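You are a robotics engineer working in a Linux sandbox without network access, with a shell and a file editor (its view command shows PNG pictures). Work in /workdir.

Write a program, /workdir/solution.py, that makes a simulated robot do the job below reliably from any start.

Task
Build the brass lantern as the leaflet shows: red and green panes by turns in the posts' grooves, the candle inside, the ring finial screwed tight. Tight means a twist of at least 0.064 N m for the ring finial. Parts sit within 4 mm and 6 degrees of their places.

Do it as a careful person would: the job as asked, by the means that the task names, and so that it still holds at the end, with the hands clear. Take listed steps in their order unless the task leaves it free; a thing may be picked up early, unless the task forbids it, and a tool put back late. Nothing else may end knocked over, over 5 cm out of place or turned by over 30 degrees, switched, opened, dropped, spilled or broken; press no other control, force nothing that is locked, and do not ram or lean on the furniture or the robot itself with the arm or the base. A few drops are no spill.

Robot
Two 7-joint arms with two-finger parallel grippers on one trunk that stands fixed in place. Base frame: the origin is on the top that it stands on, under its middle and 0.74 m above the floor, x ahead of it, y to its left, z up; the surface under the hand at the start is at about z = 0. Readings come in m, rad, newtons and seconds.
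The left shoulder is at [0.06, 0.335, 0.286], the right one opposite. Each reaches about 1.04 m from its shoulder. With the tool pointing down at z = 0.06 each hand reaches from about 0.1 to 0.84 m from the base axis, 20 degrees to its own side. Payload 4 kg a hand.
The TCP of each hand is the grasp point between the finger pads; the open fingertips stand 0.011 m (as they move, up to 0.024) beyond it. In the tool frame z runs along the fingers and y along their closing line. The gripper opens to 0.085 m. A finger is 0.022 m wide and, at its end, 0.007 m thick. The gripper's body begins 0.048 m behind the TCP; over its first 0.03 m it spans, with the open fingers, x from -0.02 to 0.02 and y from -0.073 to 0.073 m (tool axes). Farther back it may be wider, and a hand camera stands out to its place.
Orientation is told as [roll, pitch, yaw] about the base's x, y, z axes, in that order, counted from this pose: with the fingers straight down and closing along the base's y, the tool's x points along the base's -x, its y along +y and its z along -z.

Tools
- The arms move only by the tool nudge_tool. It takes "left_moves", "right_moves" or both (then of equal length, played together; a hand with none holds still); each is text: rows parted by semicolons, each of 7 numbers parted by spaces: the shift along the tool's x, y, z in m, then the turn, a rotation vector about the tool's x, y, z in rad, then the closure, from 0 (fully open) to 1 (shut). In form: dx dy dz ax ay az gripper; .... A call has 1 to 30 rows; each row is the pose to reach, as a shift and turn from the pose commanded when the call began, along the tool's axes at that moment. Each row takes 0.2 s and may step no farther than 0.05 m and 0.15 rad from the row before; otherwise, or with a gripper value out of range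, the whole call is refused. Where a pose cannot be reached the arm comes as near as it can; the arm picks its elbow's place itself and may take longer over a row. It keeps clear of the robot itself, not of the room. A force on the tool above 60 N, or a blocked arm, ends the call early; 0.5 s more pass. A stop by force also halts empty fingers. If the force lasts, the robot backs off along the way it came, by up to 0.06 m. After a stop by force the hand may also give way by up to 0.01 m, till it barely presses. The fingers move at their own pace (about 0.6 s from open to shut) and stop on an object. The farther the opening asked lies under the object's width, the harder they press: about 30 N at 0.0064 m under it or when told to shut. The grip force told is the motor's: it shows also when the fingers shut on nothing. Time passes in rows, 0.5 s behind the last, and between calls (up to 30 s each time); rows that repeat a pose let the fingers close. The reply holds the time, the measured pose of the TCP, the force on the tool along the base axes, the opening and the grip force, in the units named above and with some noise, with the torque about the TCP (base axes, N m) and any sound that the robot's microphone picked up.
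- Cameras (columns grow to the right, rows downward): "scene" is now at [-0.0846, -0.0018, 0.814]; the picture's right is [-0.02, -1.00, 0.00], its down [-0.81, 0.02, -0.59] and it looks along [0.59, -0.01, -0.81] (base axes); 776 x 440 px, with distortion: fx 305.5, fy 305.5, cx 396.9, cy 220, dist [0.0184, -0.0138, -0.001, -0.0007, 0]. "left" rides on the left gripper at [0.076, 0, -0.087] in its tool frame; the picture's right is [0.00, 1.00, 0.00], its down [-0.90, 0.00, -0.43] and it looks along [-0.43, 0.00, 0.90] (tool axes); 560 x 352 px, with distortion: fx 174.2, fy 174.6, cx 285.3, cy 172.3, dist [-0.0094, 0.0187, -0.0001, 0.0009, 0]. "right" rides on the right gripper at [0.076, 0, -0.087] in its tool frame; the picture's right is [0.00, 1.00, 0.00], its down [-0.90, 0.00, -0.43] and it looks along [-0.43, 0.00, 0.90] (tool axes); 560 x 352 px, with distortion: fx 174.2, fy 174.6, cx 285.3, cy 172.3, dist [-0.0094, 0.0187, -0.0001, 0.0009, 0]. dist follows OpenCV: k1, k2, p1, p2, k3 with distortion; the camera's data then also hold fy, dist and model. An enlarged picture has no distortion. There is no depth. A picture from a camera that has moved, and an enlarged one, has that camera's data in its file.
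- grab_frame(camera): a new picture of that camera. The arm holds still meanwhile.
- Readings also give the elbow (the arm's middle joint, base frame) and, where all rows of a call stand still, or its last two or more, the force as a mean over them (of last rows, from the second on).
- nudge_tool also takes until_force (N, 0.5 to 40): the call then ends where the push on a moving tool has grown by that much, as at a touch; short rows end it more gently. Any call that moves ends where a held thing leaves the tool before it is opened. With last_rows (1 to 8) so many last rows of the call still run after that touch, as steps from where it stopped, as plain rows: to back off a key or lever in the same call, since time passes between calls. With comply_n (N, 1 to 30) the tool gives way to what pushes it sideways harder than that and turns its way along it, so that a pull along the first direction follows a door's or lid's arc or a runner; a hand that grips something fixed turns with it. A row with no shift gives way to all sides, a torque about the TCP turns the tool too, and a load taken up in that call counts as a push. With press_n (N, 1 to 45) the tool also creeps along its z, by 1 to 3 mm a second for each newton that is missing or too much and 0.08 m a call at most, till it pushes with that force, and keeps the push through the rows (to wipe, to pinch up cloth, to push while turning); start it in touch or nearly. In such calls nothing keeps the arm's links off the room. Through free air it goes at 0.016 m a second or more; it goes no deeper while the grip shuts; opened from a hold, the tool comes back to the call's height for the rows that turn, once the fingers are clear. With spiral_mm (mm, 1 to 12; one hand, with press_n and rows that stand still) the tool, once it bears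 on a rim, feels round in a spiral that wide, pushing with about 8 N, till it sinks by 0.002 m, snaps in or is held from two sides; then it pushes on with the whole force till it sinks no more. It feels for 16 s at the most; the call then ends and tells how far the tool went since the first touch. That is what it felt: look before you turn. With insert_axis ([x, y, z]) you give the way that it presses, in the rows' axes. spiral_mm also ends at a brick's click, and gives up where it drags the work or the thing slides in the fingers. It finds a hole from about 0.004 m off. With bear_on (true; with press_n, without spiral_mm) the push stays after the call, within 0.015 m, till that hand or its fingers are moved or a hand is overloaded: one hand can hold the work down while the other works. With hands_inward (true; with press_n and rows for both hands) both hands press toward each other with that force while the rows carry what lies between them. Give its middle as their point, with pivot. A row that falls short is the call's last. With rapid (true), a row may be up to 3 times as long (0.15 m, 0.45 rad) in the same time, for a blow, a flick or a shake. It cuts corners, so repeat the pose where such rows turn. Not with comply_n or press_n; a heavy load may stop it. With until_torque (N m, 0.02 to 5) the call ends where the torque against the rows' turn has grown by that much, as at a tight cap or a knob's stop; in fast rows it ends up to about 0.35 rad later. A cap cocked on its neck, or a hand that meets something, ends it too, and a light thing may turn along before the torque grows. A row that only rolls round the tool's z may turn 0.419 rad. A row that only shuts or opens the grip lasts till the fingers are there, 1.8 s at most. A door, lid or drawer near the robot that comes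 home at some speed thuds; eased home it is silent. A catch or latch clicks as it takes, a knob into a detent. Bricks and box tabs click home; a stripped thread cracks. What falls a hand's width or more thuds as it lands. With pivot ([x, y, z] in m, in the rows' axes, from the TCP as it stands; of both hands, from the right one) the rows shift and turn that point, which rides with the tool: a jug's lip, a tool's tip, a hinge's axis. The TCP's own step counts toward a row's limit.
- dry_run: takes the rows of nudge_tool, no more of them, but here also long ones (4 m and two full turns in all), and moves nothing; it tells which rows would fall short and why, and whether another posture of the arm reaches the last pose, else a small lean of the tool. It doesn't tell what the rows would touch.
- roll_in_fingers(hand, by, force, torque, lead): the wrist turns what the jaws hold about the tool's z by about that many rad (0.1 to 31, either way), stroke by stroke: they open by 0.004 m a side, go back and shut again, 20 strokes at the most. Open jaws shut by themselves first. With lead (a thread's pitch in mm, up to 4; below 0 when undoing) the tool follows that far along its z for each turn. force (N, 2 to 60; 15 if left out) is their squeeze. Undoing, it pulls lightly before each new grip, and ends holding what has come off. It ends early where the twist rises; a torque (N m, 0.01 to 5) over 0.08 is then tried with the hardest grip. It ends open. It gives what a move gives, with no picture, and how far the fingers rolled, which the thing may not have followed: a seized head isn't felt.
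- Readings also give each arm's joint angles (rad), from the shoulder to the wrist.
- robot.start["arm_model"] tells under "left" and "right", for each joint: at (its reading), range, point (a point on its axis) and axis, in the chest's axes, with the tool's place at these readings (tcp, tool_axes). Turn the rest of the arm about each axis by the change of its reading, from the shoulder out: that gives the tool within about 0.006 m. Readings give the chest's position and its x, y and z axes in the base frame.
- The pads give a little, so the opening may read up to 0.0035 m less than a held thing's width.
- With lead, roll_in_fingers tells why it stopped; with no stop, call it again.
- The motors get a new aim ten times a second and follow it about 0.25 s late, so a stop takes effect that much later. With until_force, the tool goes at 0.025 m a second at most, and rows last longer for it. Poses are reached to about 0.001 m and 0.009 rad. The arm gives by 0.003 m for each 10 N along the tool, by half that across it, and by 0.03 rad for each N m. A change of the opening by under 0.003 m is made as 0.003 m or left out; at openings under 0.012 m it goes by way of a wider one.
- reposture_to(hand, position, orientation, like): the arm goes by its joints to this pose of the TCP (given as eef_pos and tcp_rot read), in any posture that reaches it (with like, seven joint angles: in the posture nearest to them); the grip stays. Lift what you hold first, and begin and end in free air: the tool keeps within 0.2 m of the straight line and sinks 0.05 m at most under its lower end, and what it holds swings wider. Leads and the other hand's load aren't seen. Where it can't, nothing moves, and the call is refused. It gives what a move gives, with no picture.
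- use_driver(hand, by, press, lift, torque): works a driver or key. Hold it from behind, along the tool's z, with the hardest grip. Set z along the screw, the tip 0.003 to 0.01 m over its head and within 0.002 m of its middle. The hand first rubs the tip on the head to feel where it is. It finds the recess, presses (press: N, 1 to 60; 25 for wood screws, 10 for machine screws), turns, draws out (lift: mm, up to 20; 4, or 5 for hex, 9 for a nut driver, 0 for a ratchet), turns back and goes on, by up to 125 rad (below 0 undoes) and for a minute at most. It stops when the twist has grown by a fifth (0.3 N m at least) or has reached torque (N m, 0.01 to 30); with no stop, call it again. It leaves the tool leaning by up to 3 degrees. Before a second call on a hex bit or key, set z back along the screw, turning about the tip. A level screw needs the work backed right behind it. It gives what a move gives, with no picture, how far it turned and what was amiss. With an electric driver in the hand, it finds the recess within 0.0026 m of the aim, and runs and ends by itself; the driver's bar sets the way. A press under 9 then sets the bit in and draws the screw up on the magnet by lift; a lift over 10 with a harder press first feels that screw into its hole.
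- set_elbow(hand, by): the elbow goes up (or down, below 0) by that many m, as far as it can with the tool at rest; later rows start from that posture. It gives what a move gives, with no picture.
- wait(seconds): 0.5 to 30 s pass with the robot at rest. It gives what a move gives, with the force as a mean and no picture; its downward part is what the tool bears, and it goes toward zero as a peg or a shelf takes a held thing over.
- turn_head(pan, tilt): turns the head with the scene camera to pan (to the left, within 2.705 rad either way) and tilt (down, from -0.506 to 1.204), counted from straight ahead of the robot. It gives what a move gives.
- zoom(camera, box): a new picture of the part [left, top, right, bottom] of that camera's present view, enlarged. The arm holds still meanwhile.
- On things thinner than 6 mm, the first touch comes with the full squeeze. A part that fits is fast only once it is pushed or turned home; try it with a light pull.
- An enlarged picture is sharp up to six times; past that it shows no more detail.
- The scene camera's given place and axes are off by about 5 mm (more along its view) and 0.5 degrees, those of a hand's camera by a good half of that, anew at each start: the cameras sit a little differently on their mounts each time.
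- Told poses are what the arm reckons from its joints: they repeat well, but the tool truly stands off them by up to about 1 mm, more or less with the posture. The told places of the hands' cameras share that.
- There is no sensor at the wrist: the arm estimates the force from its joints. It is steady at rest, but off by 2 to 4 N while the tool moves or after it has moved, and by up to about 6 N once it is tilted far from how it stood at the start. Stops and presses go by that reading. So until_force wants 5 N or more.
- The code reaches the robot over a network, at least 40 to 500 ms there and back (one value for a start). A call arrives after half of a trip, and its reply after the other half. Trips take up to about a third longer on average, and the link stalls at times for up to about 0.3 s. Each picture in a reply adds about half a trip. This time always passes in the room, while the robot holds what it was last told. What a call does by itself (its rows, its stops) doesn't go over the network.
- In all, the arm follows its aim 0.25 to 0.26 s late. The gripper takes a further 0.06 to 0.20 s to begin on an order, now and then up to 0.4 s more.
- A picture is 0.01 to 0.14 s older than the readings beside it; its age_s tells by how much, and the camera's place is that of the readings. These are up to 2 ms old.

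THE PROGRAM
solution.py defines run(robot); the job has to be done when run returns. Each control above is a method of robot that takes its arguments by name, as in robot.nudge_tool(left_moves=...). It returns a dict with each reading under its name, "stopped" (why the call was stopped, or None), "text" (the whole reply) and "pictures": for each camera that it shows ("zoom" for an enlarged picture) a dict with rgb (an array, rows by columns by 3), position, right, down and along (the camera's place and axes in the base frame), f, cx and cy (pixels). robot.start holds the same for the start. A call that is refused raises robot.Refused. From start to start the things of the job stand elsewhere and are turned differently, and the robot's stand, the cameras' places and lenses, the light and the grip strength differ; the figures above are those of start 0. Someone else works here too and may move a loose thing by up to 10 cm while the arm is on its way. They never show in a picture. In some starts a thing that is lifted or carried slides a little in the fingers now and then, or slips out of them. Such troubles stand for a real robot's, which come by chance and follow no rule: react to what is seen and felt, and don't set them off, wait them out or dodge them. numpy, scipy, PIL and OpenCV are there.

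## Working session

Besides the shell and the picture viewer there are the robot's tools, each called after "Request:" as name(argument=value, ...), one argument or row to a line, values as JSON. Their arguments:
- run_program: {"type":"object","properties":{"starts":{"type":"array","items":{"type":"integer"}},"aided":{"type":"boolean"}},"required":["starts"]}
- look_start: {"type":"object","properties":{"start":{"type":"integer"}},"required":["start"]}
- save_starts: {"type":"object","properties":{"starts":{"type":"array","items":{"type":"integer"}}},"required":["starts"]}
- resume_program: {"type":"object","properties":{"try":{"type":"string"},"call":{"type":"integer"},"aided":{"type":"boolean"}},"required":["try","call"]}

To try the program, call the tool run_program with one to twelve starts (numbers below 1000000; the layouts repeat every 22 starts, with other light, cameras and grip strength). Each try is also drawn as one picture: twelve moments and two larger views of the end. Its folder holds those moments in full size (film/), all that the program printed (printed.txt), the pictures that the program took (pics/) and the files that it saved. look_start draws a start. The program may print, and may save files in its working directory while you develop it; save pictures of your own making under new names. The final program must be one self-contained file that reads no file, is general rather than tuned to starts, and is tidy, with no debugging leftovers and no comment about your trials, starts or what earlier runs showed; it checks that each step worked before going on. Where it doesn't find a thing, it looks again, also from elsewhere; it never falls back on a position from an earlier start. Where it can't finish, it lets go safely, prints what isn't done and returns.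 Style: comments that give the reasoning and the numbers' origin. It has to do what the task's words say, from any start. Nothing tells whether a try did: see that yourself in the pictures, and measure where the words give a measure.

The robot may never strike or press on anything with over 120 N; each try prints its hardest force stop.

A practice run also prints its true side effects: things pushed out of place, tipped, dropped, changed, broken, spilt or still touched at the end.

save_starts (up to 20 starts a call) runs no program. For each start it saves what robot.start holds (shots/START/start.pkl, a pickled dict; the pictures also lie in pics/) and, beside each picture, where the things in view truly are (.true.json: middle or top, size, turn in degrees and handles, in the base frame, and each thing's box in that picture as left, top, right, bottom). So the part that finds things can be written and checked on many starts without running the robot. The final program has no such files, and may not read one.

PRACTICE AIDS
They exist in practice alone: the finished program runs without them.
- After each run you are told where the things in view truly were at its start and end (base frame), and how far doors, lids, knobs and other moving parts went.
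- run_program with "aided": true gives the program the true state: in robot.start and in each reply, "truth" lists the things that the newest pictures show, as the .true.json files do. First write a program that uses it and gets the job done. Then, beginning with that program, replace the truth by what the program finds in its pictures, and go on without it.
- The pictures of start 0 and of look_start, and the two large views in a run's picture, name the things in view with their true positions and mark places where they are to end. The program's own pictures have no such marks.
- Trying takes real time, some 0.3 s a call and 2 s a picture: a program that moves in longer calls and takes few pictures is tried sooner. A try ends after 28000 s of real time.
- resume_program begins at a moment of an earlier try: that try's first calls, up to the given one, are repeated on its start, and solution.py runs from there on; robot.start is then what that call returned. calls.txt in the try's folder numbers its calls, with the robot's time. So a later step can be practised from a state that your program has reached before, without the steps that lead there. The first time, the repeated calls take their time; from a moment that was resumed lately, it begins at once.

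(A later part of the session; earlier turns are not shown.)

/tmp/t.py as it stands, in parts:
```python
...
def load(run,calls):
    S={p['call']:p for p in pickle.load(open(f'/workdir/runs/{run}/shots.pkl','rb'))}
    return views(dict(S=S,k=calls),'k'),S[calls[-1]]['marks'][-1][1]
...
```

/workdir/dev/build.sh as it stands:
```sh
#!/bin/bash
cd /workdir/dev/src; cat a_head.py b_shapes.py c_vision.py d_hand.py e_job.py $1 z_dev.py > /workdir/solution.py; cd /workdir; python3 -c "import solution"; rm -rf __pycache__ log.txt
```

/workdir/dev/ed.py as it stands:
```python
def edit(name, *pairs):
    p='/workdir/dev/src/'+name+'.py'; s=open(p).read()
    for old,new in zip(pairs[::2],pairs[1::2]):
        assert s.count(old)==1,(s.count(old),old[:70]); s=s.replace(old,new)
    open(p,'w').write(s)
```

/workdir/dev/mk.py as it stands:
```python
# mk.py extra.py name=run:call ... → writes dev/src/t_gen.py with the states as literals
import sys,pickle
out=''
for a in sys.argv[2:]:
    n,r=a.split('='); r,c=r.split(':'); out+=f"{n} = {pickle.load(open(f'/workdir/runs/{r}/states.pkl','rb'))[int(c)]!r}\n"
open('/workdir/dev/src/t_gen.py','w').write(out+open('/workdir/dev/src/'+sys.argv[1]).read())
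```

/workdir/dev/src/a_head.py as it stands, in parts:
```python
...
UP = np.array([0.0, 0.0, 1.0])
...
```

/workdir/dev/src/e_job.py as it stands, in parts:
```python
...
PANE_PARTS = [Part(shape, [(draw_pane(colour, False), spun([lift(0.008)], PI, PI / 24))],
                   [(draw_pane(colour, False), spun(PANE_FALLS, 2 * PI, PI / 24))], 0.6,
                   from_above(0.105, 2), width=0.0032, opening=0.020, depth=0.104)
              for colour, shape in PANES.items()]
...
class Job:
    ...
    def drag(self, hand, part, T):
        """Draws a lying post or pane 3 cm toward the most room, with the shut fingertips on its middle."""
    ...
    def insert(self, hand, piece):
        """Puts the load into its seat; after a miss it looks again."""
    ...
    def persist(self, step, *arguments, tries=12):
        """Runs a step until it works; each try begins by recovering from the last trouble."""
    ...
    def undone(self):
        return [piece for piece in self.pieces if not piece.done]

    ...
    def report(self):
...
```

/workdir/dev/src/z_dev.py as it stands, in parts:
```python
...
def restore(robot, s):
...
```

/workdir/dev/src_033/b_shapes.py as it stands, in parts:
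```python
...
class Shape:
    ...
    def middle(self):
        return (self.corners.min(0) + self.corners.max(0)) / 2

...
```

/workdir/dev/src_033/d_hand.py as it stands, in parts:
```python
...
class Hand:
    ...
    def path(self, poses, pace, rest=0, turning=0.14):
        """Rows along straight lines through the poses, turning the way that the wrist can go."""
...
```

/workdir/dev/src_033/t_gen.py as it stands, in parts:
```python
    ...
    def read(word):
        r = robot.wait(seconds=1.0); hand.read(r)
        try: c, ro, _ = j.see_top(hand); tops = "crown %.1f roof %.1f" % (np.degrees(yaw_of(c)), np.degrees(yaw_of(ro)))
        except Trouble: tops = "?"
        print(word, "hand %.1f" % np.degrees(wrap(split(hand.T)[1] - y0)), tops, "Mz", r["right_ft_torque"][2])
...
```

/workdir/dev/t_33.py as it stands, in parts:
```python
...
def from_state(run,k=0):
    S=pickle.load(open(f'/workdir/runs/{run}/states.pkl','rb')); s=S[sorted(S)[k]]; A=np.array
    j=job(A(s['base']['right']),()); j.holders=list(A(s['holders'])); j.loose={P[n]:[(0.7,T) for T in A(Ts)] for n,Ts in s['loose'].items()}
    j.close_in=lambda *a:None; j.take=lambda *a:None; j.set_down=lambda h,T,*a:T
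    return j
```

```bash
cd /workdir; python3 - <<'E'
import sys; sys.path.insert(0,'/workdir/dev'); from ed import edit
edit('e_job','''        The leaflet's stand reaches to 0.33 m ahead of the robot, and what is seen there is a drawing.
''','''        The leaflet's stand reaches to 0.33 m ahead of the robot, so a weak find there is one of its drawings.
''','''0.1 * misses ** 2 + (middle[0] < 0.33 and abs(middle[1]) < 0.3)''','''0.1 * misses ** 2 + 0.12 * (middle[0] < 0.33 and abs(middle[1]) < 0.3)''')
E
cat > dev/src/t_go.py <<'E'


def run(robot):
    j = restore(robot, S)
    j.slots = j.slots or [np.array(T) for n in ("red pane", "green pane") for T in S0["loose"][n]]
    try:
        while any(p.part.racked for p in j.undone()): j.persist(j.place_next)
    except Trouble as e: print("GAVE UP", e)
    print(j.report())
E
python3 dev/mk.py t_go.py S=035_start139:289 S0=035_start139:$(python3 -c "import pickle;print(min(pickle.load(open('/workdir/runs/035_start139/states.pkl','rb'))))") && dev/build.sh t_gen.py
cat > /tmp/a.py <<'E'
exec(open('/workdir/dev/t_33.py').read())
j=from_state('035_start139'); slots=[T for p in PANE_PARTS for _,T in j.loose[p]]
S=pickle.load(open('/workdir/runs/035_start139/states.pkl','rb')); j=from_state('035_start139',sorted(S).index(289)); j.slots=slots
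T=j.loose[PANE_PARTS[1]].pop()[1]; h=j.left; h.feel=lambda *a,**k:0; h.send=lambda *a,**k:print(len(a[0]),k)
t=time.time(); j.drag(h,PANE_PARTS[1],T); print(time.time()-t)
E
python3 /tmp/a.py
```

```text
    drag [-27.7  11.5   0. ] [515.2 268.9  38.2] y-30.0 t180.0
10 {'press_n': 5}
0.02522444725036621
```

Request:
resume_program(
  try="035_start139",
  call=289,
)

```text
start 139: the program ran to its end; ended at 820 s after 83 calls; force stops 0; side effects: none; picture: runs/036_start139/film.png
truly, at the start (base frame, m): lantern base middle [0.48, 0.001, 0.013], turned -142.0 degrees; grooved post middle [0.451, -0.26, 0.067], turned 0.0 degrees; grooved post middle [0.451, -0.207, 0.067], turned 0.0 degrees; grooved post middle [0.45, -0.154, 0.067], turned 0.0 degrees; grooved post middle [0.507, -0.26, 0.067], turned 0.0 degrees; grooved post middle [0.507, -0.207, 0.067], turned 0.0 degrees; grooved post middle [0.506, -0.154, 0.067], turned 0.0 degrees; red pane middle [0.617, 0.19, 0.058], turned 90.0 degrees; green pane middle [0.547, 0.19, 0.058], turned 90.0 degrees; red pane middle [0.582, 0.19, 0.058], turned 90.0 degrees; green pane middle [0.477, 0.19, 0.058], turned 90.0 degrees; red pane middle [0.442, 0.19, 0.058], turned 90.0 degrees; green pane middle [0.512, 0.19, 0.058], turned 90.0 degrees; candle cup middle [0.506, -0.424, 0.014], turned 150.0 degrees; lantern candle middle [0.652, -0.289, 0.031], turned 1.0 degrees; lantern crown middle [0.603, 0.32, 0.022], turned -97.0 degrees
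truly, at the end (base frame, m): lantern base middle [0.48, 0.001, 0.013], turned -142.0 degrees; grooved post middle [0.528, 0.037, 0.071], turned 39.0 degrees; grooved post middle [0.472, 0.06, 0.071], turned 98.0 degrees; grooved post middle [0.536, -0.022, 0.071], turned -22.0 degrees; grooved post middle [0.425, 0.023, 0.071], turned 159.0 degrees; grooved post middle [0.489, -0.059, 0.071], turned -81.0 degrees; grooved post middle [0.433, -0.036, 0.071], turned -142.0 degrees; red pane middle [0.427, -0.006, 0.076], turned 96.0 degrees; green pane middle [0.533, 0.008, 0.076], turned 98.0 degrees; red pane middle [0.513, -0.042, 0.076], turned 36.0 degrees; green pane middle [0.448, 0.043, 0.076], turned 36.0 degrees; red pane middle [0.501, 0.05, 0.076], turned 158.0 degrees; green pane middle [0.459, -0.048, 0.076], turned 157.0 degrees; candle cup middle [0.481, 0.0, 0.026], turned -154.0 degrees; lantern candle middle [0.481, 0.0, 0.049], turned 39.0 degrees; lantern crown middle [0.6, 0.318, 0.022], turned -98.0 degrees
Trouble: the fingers met something on their way to the green pane.
Trouble: the fingers met something on their way to the green pane.
Trouble: the green pane had to be moved to a freer place.
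Not done. Not in place: 1 x crown, 1 x roof, 1 x finial.
```

```bash
cd /workdir; ls dev dev/src; cat dev/build.sh; wc -l dev/src/*; df -h /workdir | tail -1
```

```text
dev:
build.sh
cal0.py
cal7.pkl
core.py
e_job_old.py
ed.py
ends.py
final.py
final_solution.py
hand.py
lg.sh
lib.py
lib0.py
m_base.py
m_base2.py
m_parts.py
mk.py
mont.py
ms.py
sh.py
src
src_018
src_025
src_025b
src_026
src_028
src_029
src_031
src_032
src_033
t_31.py
t_31b.py
t_33.py
t_cal.py
t_coarse.py
t_fall.py
t_gl.py
t_multi.py
t_pane.py
t_pane2.py
t_pane3.py
t_pane4.py
t_pane5.py
t_pane6.py
t_plan.py
t_plan2.py
t_resc.py
t_scr.py
t_set.py
t_std.py
t_tint.py
vis0.py

dev/src:
a_head.py
b_shapes.py
c_vision.py
d_hand.py
e_job.py
t_a.py
t_data.py
t_drop.py
t_fin.py
t_gen.py
t_go.py
t_ref.py
t_twist.py
t_x.py
z_dev.py
#!/bin/bash
cd /workdir/dev/src; cat a_head.py b_shapes.py c_vision.py d_hand.py e_job.py $1 z_dev.py > /workdir/solution.py; cd /workdir; python3 -c "import solution"; rm -rf __pycache__ log.txt
   110 dev/src/a_head.py
   294 dev/src/b_shapes.py
   263 dev/src/c_vision.py
   230 dev/src/d_hand.py
  1229 dev/src/e_job.py
    26 dev/src/t_a.py
    58 dev/src/t_data.py
    68 dev/src/t_drop.py
     8 dev/src/t_fin.py
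    11 dev/src/t_gen.py
     9 dev/src/t_go.py
    11 dev/src/t_ref.py
    14 dev/src/t_twist.py
    15 dev/src/t_x.py
    56 dev/src/z_dev.py
  2402 total
/dev/vda        252G  3.6G   78G   5% /
```

```bash
cd /workdir; cat dev/src/a_head.py; cat dev/src/d_hand.py; cat dev/final.py
```

```text
"""Builds the brass lantern: cup, candle, six posts, six panes, crown, roof, ring finial.

Every part is found by matching an edge model of it in the hand cameras' pictures, and is fetched
by the hand that reaches both it and its seat best. Before a part goes in, one picture shows both
the part in the fingers and its seat, so that slips in the grip and the arm's own errors drop out.
It then goes in by feel, and another picture checks that it sits. After any trouble the hands let
go, the work is looked over, the part is looked for anew and the step is done again.

Lengths are in m, except in the parts' drawings, which are in mm. A pose is a 4 x 4 matrix.
"""
from collections import Counter
from contextlib import suppress
from functools import cache
from itertools import product

import cv2
import numpy as np
from numpy.linalg import inv, norm
from scipy.optimize import least_squares
from scipy.spatial import ConvexHull
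from scipy.spatial.distance import cdist
from scipy.spatial.transform import Rotation

MM = 1e-3
PI = np.pi
SIXTH = PI / 3
UP = np.array([0.0, 0.0, 1.0])


class Trouble(Exception):
    """A step did not work; the message says how."""


class OutOfReach(Trouble):
    """The arm stopped short of its aim."""

    def __init__(self, hand):
        super().__init__(f"the {hand.name} hand cannot reach its aim")
        self.hand = hand


class Mishap(Trouble):
    """Something fell, stuck or was bumped, so what is already built may have suffered."""


class Slip(Mishap):
    """A part fell out of the fingers over that place."""

    def __init__(self, part, place):
        super().__init__(f"the {part.name} slipped out of the fingers")
        self.part, self.place = part, place


# ---------------------------------------------------------------------------------- geometry

def pose(place=(0, 0, 0), rotation=(0, 0, 0)):
    T = np.eye(4)
    T[:3, :3] = cv2.Rodrigues(np.array(rotation, float))[0]
    T[:3, 3] = place
    return T


def turn(angle):
    return pose(rotation=(0, 0, angle))


def lift(height):
    return pose((0, 0, height))


def raised(T, other):
    """The pose lifted to the other's height, if it is lower than that."""
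    return lift(max(other[2, 3] - T[2, 3], 0)) @ T


def apply(T, points):
    return np.asarray(points, float) @ T[:3, :3].T + T[:3, 3]


def unit(v):
    return v / np.maximum(norm(v, axis=-1, keepdims=True), 1e-12)


def wrap(angle, period=2 * PI):
    return (angle + period / 2) % period - period / 2


def rotation_of(T):
    return Rotation.from_matrix(T[:3, :3]).as_rotvec()


def yaw_of(T):
    return np.arctan2(T[1, 0], T[0, 0])


def tilt_of(T):
    return np.arccos(np.clip(T[2, 2], -1, 1))


def swing(a, b):
    """The shortest rotation vector that takes direction a to direction b."""
    axis = np.cross(a, b)
    return unit(axis) * np.arctan2(norm(axis), np.dot(a, b))


def grid(reach, step, axes=((1, 0, 0), (0, 1, 0))):
    """Shifts on a grid along two axes, up to `reach` (one figure or one for each) either way."""
    a, b = (np.arange(-int(r / step), int(r / step) + 1) * step for r in np.broadcast_to(reach, 2))
    return np.array(list(product(a, b))) @ np.array(axes, float)


# ------------------------------------------------------------------------------------- hands

DOWN = np.diag([-1.0, 1.0, -1.0, 1.0])  # the tool's axes at roll, pitch and yaw 0
OPEN = 0.085
PITCH = 0.001  # of the finial's thread


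def tool(place, yaw, lean=(0, 0, 0)):
    """The tool pointing down, turned by `yaw`, then leant over by a level rotation vector."""
    return pose(place, lean) @ turn(yaw) @ DOWN


def split(T):
    lean = swing(UP, -T[:3, 2])
    return T[:3, 3], yaw_of(pose(rotation=-lean) @ T @ DOWN), lean


class Load:
    """What a hand holds: the part, its pose in the tool's frame, and where it can be put back."""

    def __init__(self, part, held, width, source):
        self.part, self.held, self.width, self.source = part, held, width, source
        self.makeshift = False  # whether it was taken as it had fallen, not by one of its usual grasps


class Hand:
    """One arm with its gripper and its camera."""

    def __init__(self, robot, name):
        self.robot, self.name = robot, name
        self.side = 1 if name == "left" else -1
        self.shoulder = np.array([0.06, 0.335 * self.side, 0.286])
        self.fix = np.eye(4)     # from the camera's told pose to its true one
        self.mount = np.eye(4)   # the camera's told pose on the tool
        self.offset = np.eye(4)  # from the tool's readings to the frame in which the camera's place is told
        self.pairs = []          # (the tool's reading, the camera's told pose) at each picture
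        self.opening = OPEN
        self.load = None
        self.skyline = 0.13      # the top of the tallest thing on its ways: at first the posts
        self.read(robot.start)
        self.lens = View(robot.grab_frame(camera=name)["pictures"][name])
        self.relate(self.lens)

    def read(self, reply):
        rotation = Rotation.from_euler("xyz", reply[self.name + "_tcp_rot"]).as_rotvec()
        self.reading = pose(reply[self.name + "_eef_pos"], rotation) @ DOWN
        self.T = self.offset @ self.reading
        self.width = reply[self.name + "_grip_width"]
        self.joints = reply[self.name + "_joint angles"]
        return reply

    def relate(self, view):
        """Notes where the tool stands at a picture.

        The camera's told place differs from the tool's reading by its mount, which turns with the
        tool, and by a level offset of about 1.5 mm, which does not. Least squares over all pictures
        tell the two apart; a weak pull to zero keeps the offset there until the tool has turned.
        """
        self.pairs.append((self.reading, view.told))
        factors = [np.hstack([told[:3, :3], np.eye(3, 2)]) for _, told in self.pairs] + [0.1 * np.eye(2, 5, 3)]
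        gaps = [(told - reading)[:3, 3] for reading, told in self.pairs] + [np.zeros(2)]
        x = np.linalg.lstsq(np.vstack(factors), np.concatenate(gaps), rcond=None)[0]
        rotation = rotation_of(np.mean([inv(reading) @ told for reading, told in self.pairs], 0))
        self.mount, self.offset = pose(rotation=rotation) @ pose(x[:3]), pose((*x[3:], 0))
        view.tool = self.T = view.told @ inv(self.mount)

    def easiest_yaw(self, T):
        """The last joint is in the middle of its range where the camera faces nearly away from the shoulder."""
        return np.arctan2(*(T[:3, 3] - self.shoulder)[1::-1]) + 2.87 * self.side

    def winding(self, T):
        """How far the last joint is turned at that pose (it can go 3.05 rad either way), and the yaw unwrapped."""
        yaw, middle = split(T)[1], self.easiest_yaw(T)
        return wrap(yaw - middle), middle + wrap(yaw - middle)

    def rows(self, steps):
        """The steps as the robot takes them. Past half a turn, the rotation vectors go on growing."""
        rows, last = [], np.zeros(3)
        for D in steps:
            short = rotation_of(D)
            last = min((short, short - 2 * PI * unit(short)), key=lambda rotation: norm(rotation - last))
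            rows.append((*D[:3, 3], *last, 1 - self.opening / OPEN))
        return {self.name + "_moves": ";".join(" ".join(f"{value:.5f}" for value in row) for row in rows)}

    def send(self, steps, **options):
        reply = self.read(self.robot.nudge_tool(**self.rows(steps), **options))
        if self.load and self.width < self.load.width / 2:
            load, self.load = self.load, None
            raise Slip(load.part, apply(self.T @ load.held, load.part.shape.middle))
        if any("out of reach" in key for key in reply):
            raise OutOfReach(self)
        return reply

    def path(self, poses, pace, rest=0, turning=0.14):
        """Rows along straight lines through the poses, turning the way that the wrist can go."""
        rows, last = [], self.T
        for T in poses:
            a, b = (np.r_[split(P)[0], self.winding(P)[1], split(P)[2]] for P in (last, T))
            d = b - a
            n = int(max(norm(d[:3]) / pace, (abs(d[3]) + norm(d[4:])) / turning) + 0.999)
            rows += [tool(x[:3], x[3], x[4:]) for x in np.linspace(a, b, n + 1)[1:]] + [T] * rest
            last = T
        return rows

    def go(self, *poses, pace=0.045):
        rows, start = self.path(poses, pace) or [self.T], self.T
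        for k in range(0, len(rows), 30):
            stopped = self.send([inv(start) @ T for T in rows[k:k + 30]])["stopped"]
            if stopped:
                raise Mishap(f"the {self.name} hand was stopped: {stopped}")
            start = rows[k:k + 30][-1]

    def stretch(self, T):
        """From the shoulder to the wrist, which lies 0.31 m behind the TCP; the arm spans 0.735 m."""
        return apply(T, (0, 0, -0.31)) - self.shoulder

    def bend(self, T):
        """The angle between the tool and the forearm, with the elbow up; the wrist bends to 2.04 rad.

        The upper arm is 0.421 m long, the forearm 0.314 m.
        """
        arm = self.stretch(T)
        droop = np.arccos(np.clip((arm @ arm + 0.314 ** 2 - 0.421 ** 2) / (2 * 0.314 * norm(arm)), -1, 1))
        forearm = apply(pose(rotation=droop * unit(np.cross(UP, arm))), arm)
        return norm(swing(forearm, T[:3, 2]))

    def strain(self, T):
        """How awkward a pose is; it grows steeply near the end of the wrist's or the arm's range."""
        winding, length = abs(self.winding(T)[0]), norm(self.stretch(T))
        beyond = 5 * (winding - 2.55), 10 * (self.bend(T) - 1.8), 40 * (length - 0.71), 40 * (0.32 - length)
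        return 0.05 * winding + abs(length - 0.53) + np.maximum(beyond, 0).sum()

    def drawn_in(self, T):
        """The pose moved level toward the shoulder as far as need be to leave 2.5 cm of reach."""
        arm = self.stretch(T)
        excess = norm(arm[:2]) - np.sqrt(max(0.71 ** 2 - arm[2] ** 2, 0.1))
        return pose(-max(excess, 0) * unit(arm * (1, 1, 0))) @ T

    def climb(self, T, height):
        """The way up from a pose: clear of its place, then upright, then inward if the arm is too short."""
        place, yaw, lean = split(T)
        way = []
        if norm(lean) > 0.15:
            rise = np.clip(height - place[2], 0, 0.1) * UP
            way = [tool(place + 0.4 * rise, yaw, 0.8 * lean)]  # rising alone would bend the wrist further
            T = tool(place + rise, yaw)
            way.append(T)
        top = raised(T, lift(height))
        arm = self.stretch(T)
        room = np.sqrt(max(0.725 ** 2 - norm(arm[:2]) ** 2, 0)) - arm[2]
        return way + [lift(np.clip(room, 0, top[2, 3] - T[2, 3])) @ T, self.drawn_in(top)]

    def arch(self, start, end):
        """Up, across with the fingertips or their load 3 cm above everything, and down."""
        hang = apply(self.load.held, self.load.part.shape.corners)[:, 2].max() if self.load else 0
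        height = max(self.skyline + max(hang, 0.04) + 0.03, end[2, 3])
        return self.climb(start, height) + self.climb(end, height)[::-1] + [end]

    def travel(self, T, opening=None, wary=False):
        """Goes to the pose in an arch; if wary, the way down goes by feel, with 15 N since turns upset the reading."""
        self.opening = self.opening if opening is None else opening
        way = self.arch(self.T, T)
        top = len(way) - wary * len(self.climb(T, 0))
        self.go(*way[:top])
        if wary and self.feel(*way[top:], force=15, pace=0.012):
            raise Trouble(f"the {self.name} hand met something on its way down")

    def withdraw(self):
        """Draws the open fingers back from what they were at, by 4 cm or as far as the arm can."""
        if self.T[2, 3] < self.skyline + 0.08:
            with suppress(OutOfReach):
                self.go(self.T @ lift(-0.04))

    def unwind(self):
        """Rises and goes by its joints to an easy posture, in which the camera looks back over the table."""
        with suppress(OutOfReach):
            self.go(*self.climb(self.T, 0.36))
        if self.T[2, 3] > self.skyline + 0.1:  # such a move may sink by 5 cm
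            with suppress(self.robot.Refused):  # the posture that it has will often do
                self.read(self.robot.reposture_to(hand=self.name, position=[0.5, 0.38 * self.side, 0.36],
                                                  orientation=[0, 0, PI], like=[0, 0.4, 0, 1.3, 0, 1.4, 0]))

    def reaches(self, *poses):
        """Whether the arm could travel to the poses one after the other."""
        way = [T for a, b in zip((self.T,) + poses, poses) for T in self.arch(a, b)]
        reply = self.robot.dry_run(**self.rows([inv(self.T) @ T for T in self.path(way, 1, turning=1.2)]))
        return "every row is in reach" in reply["text"]

    def feel(self, *poses, force=7, pace=0.003):
        """Moves slowly through the poses; tells whether it touched something on the way.

        The force reading is off by up to 4 N in motion, hence the 7 N. The arm lags, so it rests
        for a row at each pose.
        """
        length = sum(norm((b - a)[:3, 3]) for a, b in zip((self.T,) + poses, poses))
        rows = self.path(poses, max(pace, length / (30 - 3 * len(poses))), rest=1)
        return bool(self.send([inv(self.T) @ T for T in rows], until_force=force)["stopped"])

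    def feel_round(self):
        """Presses lightly on a rim and circles until the load sinks in."""
        self.send([np.eye(4)] * 3, press_n=8, spiral_mm=3, insert_axis=(-self.T[2, :3]).tolist())

    def roll(self, turns):
        """Screws what is between the fingers, and ends open and unwound; tells whether the twist rose."""
        self.load = None
        reply = self.read(self.robot.roll_in_fingers(hand=self.name, by=2 * PI * turns, force=15, torque=0.1,
                                                     lead=np.sign(turns) * PITCH / MM))
        self.opening = max(self.width, 0.042)
        self.send([turn(angle) for angle in np.linspace(0, self.joints[6], 10)])
        return bool(reply["stopped"])

    def grip(self, opening):
        self.opening, self.load = opening, None
        self.send([np.eye(4)])

    def look(self, points, margin=0.01):
        """An enlarged picture that takes in the points; its .tool is where the tool then stands."""
        lens = self.lens
        seen = apply(inv(self.T @ self.mount @ self.fix), np.atleast_2d(points))
        pixels, border = lens.pixels(seen), lens.f * margin / max(seen[:, 2].min(), 0.05)
        low, high = pixels.min(0) - border, pixels.max(0) + border
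        half = lens.size * np.clip(((high - low) / lens.size).max(), 1 / 6, 0.98) / 2
        middle = np.clip((low + high) / 2, half, lens.size - half)
        box = [round(value) for value in (*(middle - half), *(middle + half))]
        view = View(self.robot.zoom(camera=self.name, box=box)["pictures"]["zoom"], self.fix)
        self.relate(view)
        view.blockers = [(draw_fingers(round(self.width / MM)), view.tool)]
        return view

import re
src=''.join(open(f'/workdir/dev/src/{n}.py').read() for n in ('a_head','b_shapes','c_vision','d_hand','e_job'))
out=[l for l in src.split('\n') if not re.search(r'(^\s*|: |; )(note|mark|dump)\(',l)]
open('/workdir/dev/final_solution.py','w').write('\n'.join(out))
print(len(src.split('\n'))-len(out),'lines stripped;',len(out),'left')
```

```bash
cd /workdir; sed -n 1,420p dev/src/e_job.py
```

```text
# ------------------------------------------------------------------------------------- parts

def spun(poses, period, step):
    return [turn(angle) @ T for T in poses for angle in np.arange(0, period - 1e-6, step)]


def turned(T, pivot, rotations):
    """The pose turned about a point by each of the rotation vectors."""
    return [pose(pivot, rotation) @ pose(-pivot) @ T for rotation in rotations]


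def spun_on_axis(poses, step):
    return [T @ turn(angle) for T in poses for angle in np.arange(0, 2 * PI, step)]


def apart(shape, A, B):
    return norm(apply(A, shape.middle) - apply(B, shape.middle))


def gape(width):
    """How far the fingers open for a fallen part. For a pane's 50 mm that is less than the ribs' length of 60."""
    return width + (0.008 if width > 0.03 else 0.015)


def lying(radius, middle):
    """On its side, with its top toward +x and its own x upward."""
    return pose((0, 0, radius), (0, PI / 2, 0)) @ lift(-middle) @ turn(PI)


def lies(T):
    return tilt_of(T) > 1


def face_up(T):
    """The pose rolled about its axis to have its x upward, like `lying`."""
    return T @ turn(np.arctan2(T[2, 1], T[2, 0]))


def askew(T):
    """In its rack a post leans by 4 degrees at most, a pane by 6."""
    return tilt_of(T) > np.radians(10)


def prop_of(T):
    """What a pane leans on may be hidden under it: it is a pane in its slot, 108 mm high and pushed over."""
    toward = unit(T[:3, 2] * (1, 1, 0))
    touch = apply(T, min(0.1, (0.106 - T[2, 3]) / T[2, 2]) * UP) + 0.003 * toward
    return pose(touch, 0.1 * np.cross(UP, toward)) @ turn(yaw_of(T)) @ lift(0.008 - touch[2])


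def toppled(shape, tilts, rolls, heights):
    """The shape rolled about its axis and tilted (degrees), over the origin, with its lowest corner at the heights."""
    poses = [pose(rotation=(0, tilt, 0)) @ turn(roll) for tilt, roll in np.radians(list(product(tilts, rolls)))]
    return [pose((*-apply(T, shape.middle)[:2], height - apply(T, shape.corners)[:, 2].min())) @ T
            for T, height in product(poses, heights)]


def ends(part, T):
    """The pose, and the pose end for end."""
    return [T, T @ pose(part.shape.top, (PI, 0, 0))]


def from_above(height, count, x=0.0, first=0.0):
    return [tool((x, 0, height), first + k * 2 * PI / count) for k in range(count)]


class Part:
    """A kind of part: how to spot it and how to take it.

    `rests` pairs the shapes to search for with the poses in which it comes, `falls` with those in
    which it may lie after a fall. A fit on it scores at least `least`, which is three quarters of
    its usual score. The fingers, open by `opening`, take it from above at one of the `grasps`,
    where it is `width` wide. It enters its seat by `depth`. A short one that lies on its side is
    taken at its `waist`, so far from its foot.
    """

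    def __init__(self, shape, rests, falls=(), least=0, grasps=(), width=0, opening=OPEN, depth=0, waist=0):
        self.shape, self.name, self.rests, self.falls = shape, shape.name, list(rests), list(falls)
        self.least, self.grasps, self.width, self.opening = least, grasps, width, opening
        self.depth, self.waist = depth, waist
        self.racked = shape.top[2] > 0.09  # posts and panes cannot stand by themselves

    def side_grasp(self, angle, roll=0.0, lower=0.0):
        """For the part as `lying` has it: the tool at that angle to its axis, the camera toward its top.

        It may be rolled about the axis and lie lower than the waist. The fingertips' lowest corner
        stays 1.5 mm above what a round part lies on.
        """
        droop = 0.011 * abs(np.cos(angle)) + (self.width / 2 + 0.0125) * abs(np.sin(roll))
        beyond = (self.width / 2 - 0.0015 - droop) / np.sin(angle)
        return turn(roll) @ tool((self.waist - lower) * UP, 0, (0, angle, 0)) @ lift(beyond - finger_reach(self.width))

    def side_grasps(self):
        """All of them, as (extra price, grasp); the less usual ones are for getting it out of a corner."""
        leans = (0, PI / 2, 0), (0.4, SLANT, 0), (0.4, PI - SLANT, 0), (1.5, PI / 2, 0.3), (1.5, PI / 2, -0.3)
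        return [(extra + 20 * lower, self.side_grasp(angle, roll, lower) @ turn(spin)) for (extra, angle, roll), lower, spin
                in product(leans, np.arange(0, self.waist - 0.01, 0.014), (0, PI))]


# Loose parts lie on the table or on a tray 8 mm high, or lean on a tray's edge; so the search is 4 mm up.
HALFWAY = lift(0.004)
BASE_PART = Part(BASE, [(BASE, spun([lift(0)], SIXTH, PI / 45))])
CUP_PART = Part(CUP, [(CUP, [HALFWAY] + spun([pose((0, 0, 0.006), (0.35, 0, 0))], 2 * PI, PI / 4))],
                [(CUP, spun([HALFWAY @ lying(0.015, 0.014)], 2 * PI, PI / 9))], 0.54,
                from_above(0.036, 24), width=0.030, opening=0.052, depth=0.008, waist=0.017)
CANDLE_PART = Part(CANDLE, [(draw_top("candle", "wax", ring(10.5, 61.5), 0), [HALFWAY]),
                            (CANDLE, spun([HALFWAY @ lying(0.0105, 0.03)], PI, PI / 18))], [], 0.6,
                   from_above(0.064, 24), width=0.021, opening=0.042, depth=0.0223, waist=0.04)
# A fallen post or pane may lean on its fellows, or lie across the holders and ribs, which are 14 mm high.
TILTS, HEIGHTS = (14, 23, 32, 43, 55, 67, 79, 90), (0.005, 0.017)
POST_FALLS = spun(toppled(ROD, TILTS, [0], HEIGHTS), 2 * PI, PI / 24)
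POST_PART = Part(POST, [(POST, spun([lift(0.009)], 2 * PI, PI / 9))], [(ROD, POST_FALLS)], 0.45,
                 from_above(0.117, 2, -0.0016, PI / 2), width=0.0156, opening=0.034, depth=0.013)
# Rolled by 90 degrees a pane rests on its lower edge, otherwise on a corner or, lying, on a long edge.
PANE_FALLS = [T for tilts, rolls, heights in (((6,) + TILTS, [90], HEIGHTS), (TILTS[-3:], (68, 112), HEIGHTS),
                                              ([90], (0, 22, 45), HEIGHTS), (TILTS[1:5], (0, 30, 60, 120, 150), [0.01]))
              for T in toppled(PANES["red"], tilts, rolls, heights)]
PANE_PARTS = [Part(shape, [(draw_pane(colour, False), spun([lift(0.008)], PI, PI / 24))],
                   [(draw_pane(colour, False), spun(PANE_FALLS, 2 * PI, PI / 24))], 0.6,
                   from_above(0.105, 2), width=0.0032, opening=0.020, depth=0.104)
              for colour, shape in PANES.items()]
CROWN_PART = Part(CROWN, [(CROWN, spun([HALFWAY], SIXTH, PI / 45))], [], 0.45,
                  from_above(0.029, 6), width=0.080, depth=0.010)
ROOF_PART = Part(ROOF, [(ROOF, spun([HALFWAY], SIXTH, PI / 30))], [], 0.4,
                 from_above(0.083, 6), width=0.0225, opening=0.042, depth=0.0133)
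FINIAL_PART = Part(FINIAL, [(draw_finial(True), spun([HALFWAY], PI, PI / 8) + spun(
    [HALFWAY @ lying(0.0139, 0.02) @ turn(roll) for roll in (0, -1, 1)], 2 * PI, PI / 9))], [], 0.45,
                   from_above(0.035, 24), width=0.0278, opening=0.050, depth=0.012, waist=0.02)

GOOD = 0.38  # a fit on the right thing scores 0.45 to 0.9, one on chance edges about 0.3
CLEAR = 0.54  # in a survey, folds of cloth and the leaflet's drawings score up to about this
BY_CHANCE = 0.06  # a freer fit always gains a little; to count, it must gain more than this
HOVER = 0.015  # a held part waits so far over its seat, in case it has slid down in the fingers
TWIST = 0.15  # N m: the 0.064 asked for, and room for the 0.05 by which the wrist's reading strays
SLANT = np.radians(65)  # a lying part is stood up with the tool 25 degrees off upright, then 25 off level

# How far a thing may be from where it is thought to be: three shifts, then three turns.
FIXED = (1e-5,) * 6
ON_TABLE = (0.005, 0.005, 0.0002, 0.002, 0.002, 0.03)
IN_RACK = (0.01, 0.01, 0.0005, 0.01, 0.01, 0.2)
LOOSE = (0.01, 0.01, 0.005, 0.2, 0.2, 0.2)
IN_SEAT = (0.002, 0.002, 0.001, 0.02, 0.02, 0.05)
HELD_FAST = (0.0005, 0.0008, 0.0005, 0.005, 0.005, 0.01)
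HELD_SLID = (0.004, 0.001, 0.004, 0.01, 0.04, 0.02)
HELD_ANYHOW = (0.004, 0.002, 0.004, 0.02, 0.1, 0.2)
HELD_TOUCHED = (0.005, 0.001, 0.0005, 0.005, 0.008, 0.01)


class Piece:
    """A place in the lantern: the part for it, its seat on the base, and the pieces that form the seat."""

    def __init__(self, part, seat, bearers=()):
        self.part, self.shape, self.seat, self.bearers = part, part.shape, seat, bearers
        self.T = seat  # where it was last seen, on the base
        self.done = False


def leaflet():
    """The pieces in the leaflet's order. The sockets lie 62 mm from the base's middle."""
    cup = Piece(CUP_PART, lift(0.012))
    candle = Piece(CANDLE_PART, lift(0.018), [cup])
    posts = [Piece(POST_PART, turn(k * SIXTH) @ pose((0.062, 0, 0.013))) for k in range(6)]
    between = pose((0.062 * np.cos(PI / 6), 0, 0.026)) @ turn(PI / 2)
    panes = [Piece(PANE_PARTS[k % 2], turn((k + 0.5) * SIXTH) @ between, [posts[k], posts[(k + 1) % 6]])
             for k in range(6)]
    crown = Piece(CROWN_PART, lift(0.120), posts)
    roof = Piece(ROOF_PART, lift(0.134), [crown])
    return [cup, candle, *posts, *panes, crown, roof, Piece(FINIAL_PART, lift(0.208), [roof])]


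# --------------------------------------------------------------------------------------- job

class Job:
    def __init__(self, robot):
        self.robot = robot
        self.hands = self.left, self.right = Hand(robot, "left"), Hand(robot, "right")
        self.busy = self.left
        self.pieces = leaflet()
        self.base = {}      # its pose by hand, since the two arms' reckonings differ by 2 to 3 mm
        self.loose = {piece.part: [] for piece in self.pieces}  # by part: (score, pose) as last seen
        self.lost_at = {}   # by part: the place near which to look for it first
        self.tried = []     # the tool's poses at all grasps begun so far
        self.attempt = 0    # how often the present step has failed
        self.rejected = []  # (part, place) of finds that a closer look did not bear out
        self.holders = []   # where the posts stood
        self.slots = []     # where the panes stood
        self.home = {}      # by part: where the last one was taken from
        self.trouble = None  # what is still to be recovered from
        self.shaken = False  # whether what is built has to be looked over
        self.astray = None   # the piece that was being fetched and has not been seen in its seat
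        self.tight = self.straight = False

    # ---- the hands

    def use(self, hand):
        """One hand works at a time; the other waits at its side of the table."""
        if hand is not self.busy:
            self.park(self.busy)
        self.busy = hand
        return hand

    @staticmethod
    def park(hand):
        hand.travel(tool((0.45, 0.45 * hand.side, 0.33), PI), OPEN)

    def lantern(self, hand, without=None):
        """What is built so far as (shape, pose) in that hand's reckoning, the base first."""
        base = self.base[hand]
        return [(BASE, base)] + [(piece.shape, base @ piece.T) for piece in self.pieces
                                 if piece.done and piece is not without]

    def things(self, hand):
        return self.lantern(hand) + [(part.shape, T) for part, finds in self.loose.items() for _, T in finds]

    def obstacles(self, hand):
        things = self.things(hand) + [(HOLDER, T) for T in self.holders]
        return np.vstack([apply(T, np.vstack([shape.points[::3], shape.corners])) for shape, T in things])

    @staticmethod
    def room(T, opening, obstacles):
        """How near the tool comes to anything; its body gets 8 mm of margin."""
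        own = apply(inv(T), obstacles)
        return min(WRIST.clearance(own) - 0.008, draw_fingers(round(opening / MM)).clearance(own))

    def close_in(self, hand, aim, opening):
        """Travels to 3 cm short of a grasp on a fallen part, warily if there may be no room for it."""
        hand.travel(aim @ lift(-0.03), opening, wary=self.room(aim, opening, self.obstacles(hand)) < 0.004)

    def cost(self, hand, T, opening, obstacles):
        """The strain of a pose, and more for coming near other things or for having been tried before.

        Each mm under 12 mm of room counts 0.1, each under 2 mm counts 1.
        """
        room = self.room(T, opening, obstacles)
        tries = sum(norm((T - U)[:3, 3]) < 0.012 and norm((T - U)[:3, :3]) < 0.25 for U in self.tried)
        return hand.strain(T) + 100 * max(0.012 - room, 0) + 900 * max(0.002 - room, 0) + 0.4 * tries ** 2

    # ---- finding

    def survey(self, x, y):
        """Two pictures of the table round that place from 13 cm apart; gives them and the places in them."""
        hand = self.busy
        corners = [(x + dx, y + dy, 0.02) for dx in (-0.215, 0.2) for dy in (-0.22, 0.22)]
        views = []
        for dx, dy in sorted(((0.02, -0.06), (-0.03, 0.06)), key=lambda d: abs(y + d[1] - hand.T[1, 3])):
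            hand.travel(hand.drawn_in(tool((x + dx, y + dy, 0.33), PI)))
            views.append(hand.look(corners, 0))
        return views, grid((0.2, 0.24), 0.003) + (x, y, 0)

    def look_round(self, place, height, points):
        """Pictures of the points from three sides, so that a thing is seen edge on in one of them at most."""
        hand, views = self.busy, []
        overs = [hand.drawn_in(tool(place * (1, 1, 0) + height * UP, yaw * hand.side) @ pose((0.02, 0, 0)))
                 for yaw in (PI / 6, 5 * PI / 6, 9 * PI / 6)]
        for over in overs[::-1 if hand.winding(hand.T)[0] * hand.side > 0 else 1]:
            hand.travel(over, OPEN)
            views.append(hand.look(points, 0))
        return views

    def doubt(self, part, T):
        """A place counts less for each time that a closer look found nothing there.

        The leaflet's stand reaches to 0.33 m ahead of the robot, so a weak find there is one of its drawings.
        """
        middle = apply(T, part.shape.middle)
        misses = sum(other is part and norm(middle - place) < 0.015 for other, place in self.rejected)
        return 0.1 * misses ** 2 + 0.12 * (middle[0] < 0.33 and abs(middle[1]) < 0.3)

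    def spot(self, views, shifts, part, rests, count):
        """The likeliest poses of a part in a survey's pictures as (score, pose), `count` of them at most."""
        finds = [(score - self.doubt(part, T), T) for shape, poses in rests
                 for score, T in search(views, shape, poses, shifts, 0.003, 12 * count, coloured=0.5)]
        kept = []
        for score, T in sorted(finds, key=lambda f: -f[0]):
            if score > 0.42 and all(apart(part.shape, T, U) > 0.027 for _, U in kept):
                kept.append((score, T))
        note("survey", part.name, [(round(float(s), 2), show(T)) for s, T in kept[:count + 1]])
        return kept[:count]

    def wanted(self, part):
        """How many of that kind are neither built in nor known to lie somewhere."""
        return sum(piece.part is part for piece in self.undone()) - len(self.loose[part])

    def find_parts(self, x, y, parts, fallen=False):
        """Surveys round that place and notes where the parts are; what is known is left out of the search."""
        hand = self.use(self.left if y > 0 else self.right)
        views, shifts = self.survey(x, y)
        for part in parts:
            self.loose[part] = []
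            for view, (shape, T) in product(views, self.things(hand)):
                view.ignore(shape, T)
            self.loose[part] = self.spot(views, shifts, part, part.rests + part.falls * fallen, self.wanted(part))
            self.lost_at[part] = np.array([x, y, 0])
            for _, T in self.loose[part]: mark(views, part.shape, T)

    def sort_out(self, x, y, parts):
        """Finds the posts, or the panes, within 17 cm of that place, whether they stand, lean or lie.

        The clearest is taken first and uses up its edges, so that none is made up of two others' edges.
        Most will stand as they stood, so those poses are tried too, and standing counts a little extra.
        """
        hand, place = self.use(self.left if y > 0 else self.right), np.array([x, y, 0])
        views = self.look_round(place, 0.28, place + ring(0.17, 0.03))
        known = [(part, (part.falls if askew(T) else part.rests)[0][0], U)
                 for part in parts for _, T in self.loose[part] if norm(T[:3, 3] - place) < 0.17
                 for U in turned(T, T[:3, 3], grid((0.11, 0), 0.05, T[:3, :2].T))]
        for part in parts:
            self.loose[part] = [(score, T) for score, T in self.loose[part] if norm(T[:3, 3] - place) >= 0.17]
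        for view, part in product(views, parts):
            view.count_glare(part.shape.colour)
        for view, (shape, T) in product(views, self.things(hand)):
            view.ignore(shape, T)

        def finds(kinds, coloured):
            return [(part, shape, T) for part, [(shape, poses)] in kinds if self.wanted(part)
                    for _, T in search(views, shape, poses, grid(0.17, 0.003) + place, 0.003, 80, coloured)]

        def score(find, grain=0.002):
            part, shape, T = find
            twin = any(apart(shape, T, U) < 0.008 for _, U in self.loose[part])
            return agreement(views, shape, T, grain) - self.doubt(part, T) - twin + BY_CHANCE * (not askew(T))

        falls = known + finds([(part, part.falls) for part in parts], 0.45)
        # A standing pane is seen at a glancing angle, and then shows little of its colour.
        while pool := finds([(part, part.rests) for part in parts], 0.2) + [f for f in falls if self.wanted(f[0])]:
            part, shape, T = best = max(((part, shape, refine(views, shape, T, LOOSE, (2, 1.4, 1, 0.7))[1])
                                         for part, shape, T in sorted(pool, key=lambda f: -score(f, 0.003))[:8]),
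                                        key=score)
            note("sorted", part.name, round(score(best), 2), "mid", (apply(T, shape.middle) * 1000).round(1), T[:3, 2].round(2))
            if score(best) < 0.5:  # true ones score 0.55 to 0.9, and what is left of their edges up to 0.45
                return
            mark(views, shape, T)
            self.loose[part].append((max(score(best), CLEAR), T))
            for view in views:
                view.explain(shape, T)

    def look_for(self, part):
        """Looks where the part was lost, then to either side of that, then nearer to the robot."""
        x, y = np.clip(self.lost_at[part][:2], (0.47, -0.35), (0.56, 0.35))
        side = np.sign(y)
        for x, y in ((x, y), (0.53, y - 0.2 * side), (0.55, y + 0.15 * side), (0.38, 0.38 * side), (0.36, 0.1 * side),
                     (0.53, y - 0.5 * side), (0.38, -0.38 * side)):
            if part.racked:
                self.sort_out(x, y, PANE_PARTS if part in PANE_PARTS else [part])
            else:
                self.find_parts(x, y, [part], fallen=True)
            if self.loose[part]:
                return
        raise Trouble(f"no {part.name} is to be seen")

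    def find_base(self):
        """The base's rough pose, turned as it was before if it has been seen before."""
        for y in (0.0, 0.15 * self.busy.side, -0.1 * self.busy.side):
            views, shifts = self.survey(0.55, y)
            for _, T in self.spot(views, shifts, BASE_PART, BASE_PART.rests, 1):
                return alike(BASE, T, next(iter(self.base.values()), T))
        raise Trouble("the base is not to be seen")

    @staticmethod
    def see_base(hand, rough):
        """A close picture of the base; gives it and the base's pose as that picture has it.

        The base may be 15 mm and 2 degrees off, and the camera 15 mm along its view, which is
        three times the error that is to be expected of it.
        """
        view = hand.look(apply(rough, BASE.corners), 0.015)
        poses = [pose(nearer * view.T[:3, 2]) @ rough @ turn(angle)
                 for nearer, angle in product(np.linspace(-0.015, 0.015, 11), np.linspace(-0.04, 0.04, 5))]
        score, T = locate([view], BASE, rough, poses, grid(0.015, 0.0015), (0.015, 0.015, 0.015, 0.01, 0.01, 0.05))
        note("cal", round(score, 2), show(T))
        if score < GOOD:
            raise Trouble("the base is not where it was seen")
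        return view, T

    def follow_base(self):
        """Finds the base anew after it has been moved."""
        hand, rough = self.busy, self.find_base()
        hand.travel(hand.drawn_in(tool(rough[:3, 3] + (-0.04, 0, 0.2), PI)))
        view, T = self.see_base(hand, rough)
        _, T = refine([view], BASE, rough, (0.02, 0.02) + ON_TABLE[2:], start=T)
        self.move_base(hand, T)

    def move_base(self, hand, T):
        """Notes the base's pose. A change of up to 2 mm is that arm's own error; a greater one is a true move."""
        moved = T @ inv(self.base[hand])
        if norm((T - self.base[hand])[:3, 3]) > 0.002:
            self.base = {hand: moved @ base for hand, base in self.base.items()}
            for piece in self.pieces:  # one that was seen since then has the move in its own pose
                piece.T[:2, 3] = piece.seat[:2, 3]
        self.base[hand] = T

    def calibrate(self, hand, rough):
        """Finds how the hand's camera truly sits, and the base, from pictures all round the base."""
        views, seen = [], []
        for shift, yaw in (((0, 0.1 * hand.side, 0.2), PI), ((0, -0.1 * hand.side, 0.2), PI), ((0, 0, 0.09), 1.4 * PI),
                           ((0, 0, 0.09), PI), ((0, 0, 0.09), 0.6 * PI), ((0.03, 0, 0.15), 0.12 * PI)):
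            (hand.go if views else hand.travel)(hand.drawn_in(tool(rough[:3, 3] + shift, yaw * hand.side)))
            view, T = self.see_base(hand, rough)
            views.append(view)
            seen.append(inv(view.T) @ T)
        # The unknowns are the base's pose and the camera's, which sits about 3 mm (more along its view)
        # and 0.3 degrees off its told place; the bounds are twice that.
        sigma = np.array([0.01, 0.01, 0.00002, 0.002, 0.002, 0.05, 0.006, 0.006, 0.01, 0.01, 0.01, 0.01])
        marks = hexagon(0.055, 0.02)

        def model(x, view):
            return inv(view.told @ pose(x[6:9], x[9:])) @ rough @ pose(x[:3], x[3:6])

        def misses(z):
            return np.concatenate([2 * (view.pixels(apply(model(z * sigma, view), marks))
                                        - view.pixels(apply(T, marks))).ravel() for view, T in zip(views, seen)] + [z])

        x = least_squares(misses, np.zeros(12), loss="soft_l1").x * sigma
        x, score = fit(views, BASE, model, sigma, (0.4, 0.3, 0.3), x)
        note("calibrated", hand.name, round(score, 2), (x * 1000).round(1), show(rough @ pose(x[:3], x[3:6])))
        if score < GOOD:
            raise Trouble("the pictures of the base do not agree")
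        hand.fix, self.base[hand] = pose(x[6:9], x[9:]), rough @ pose(x[:3], x[3:6])
```

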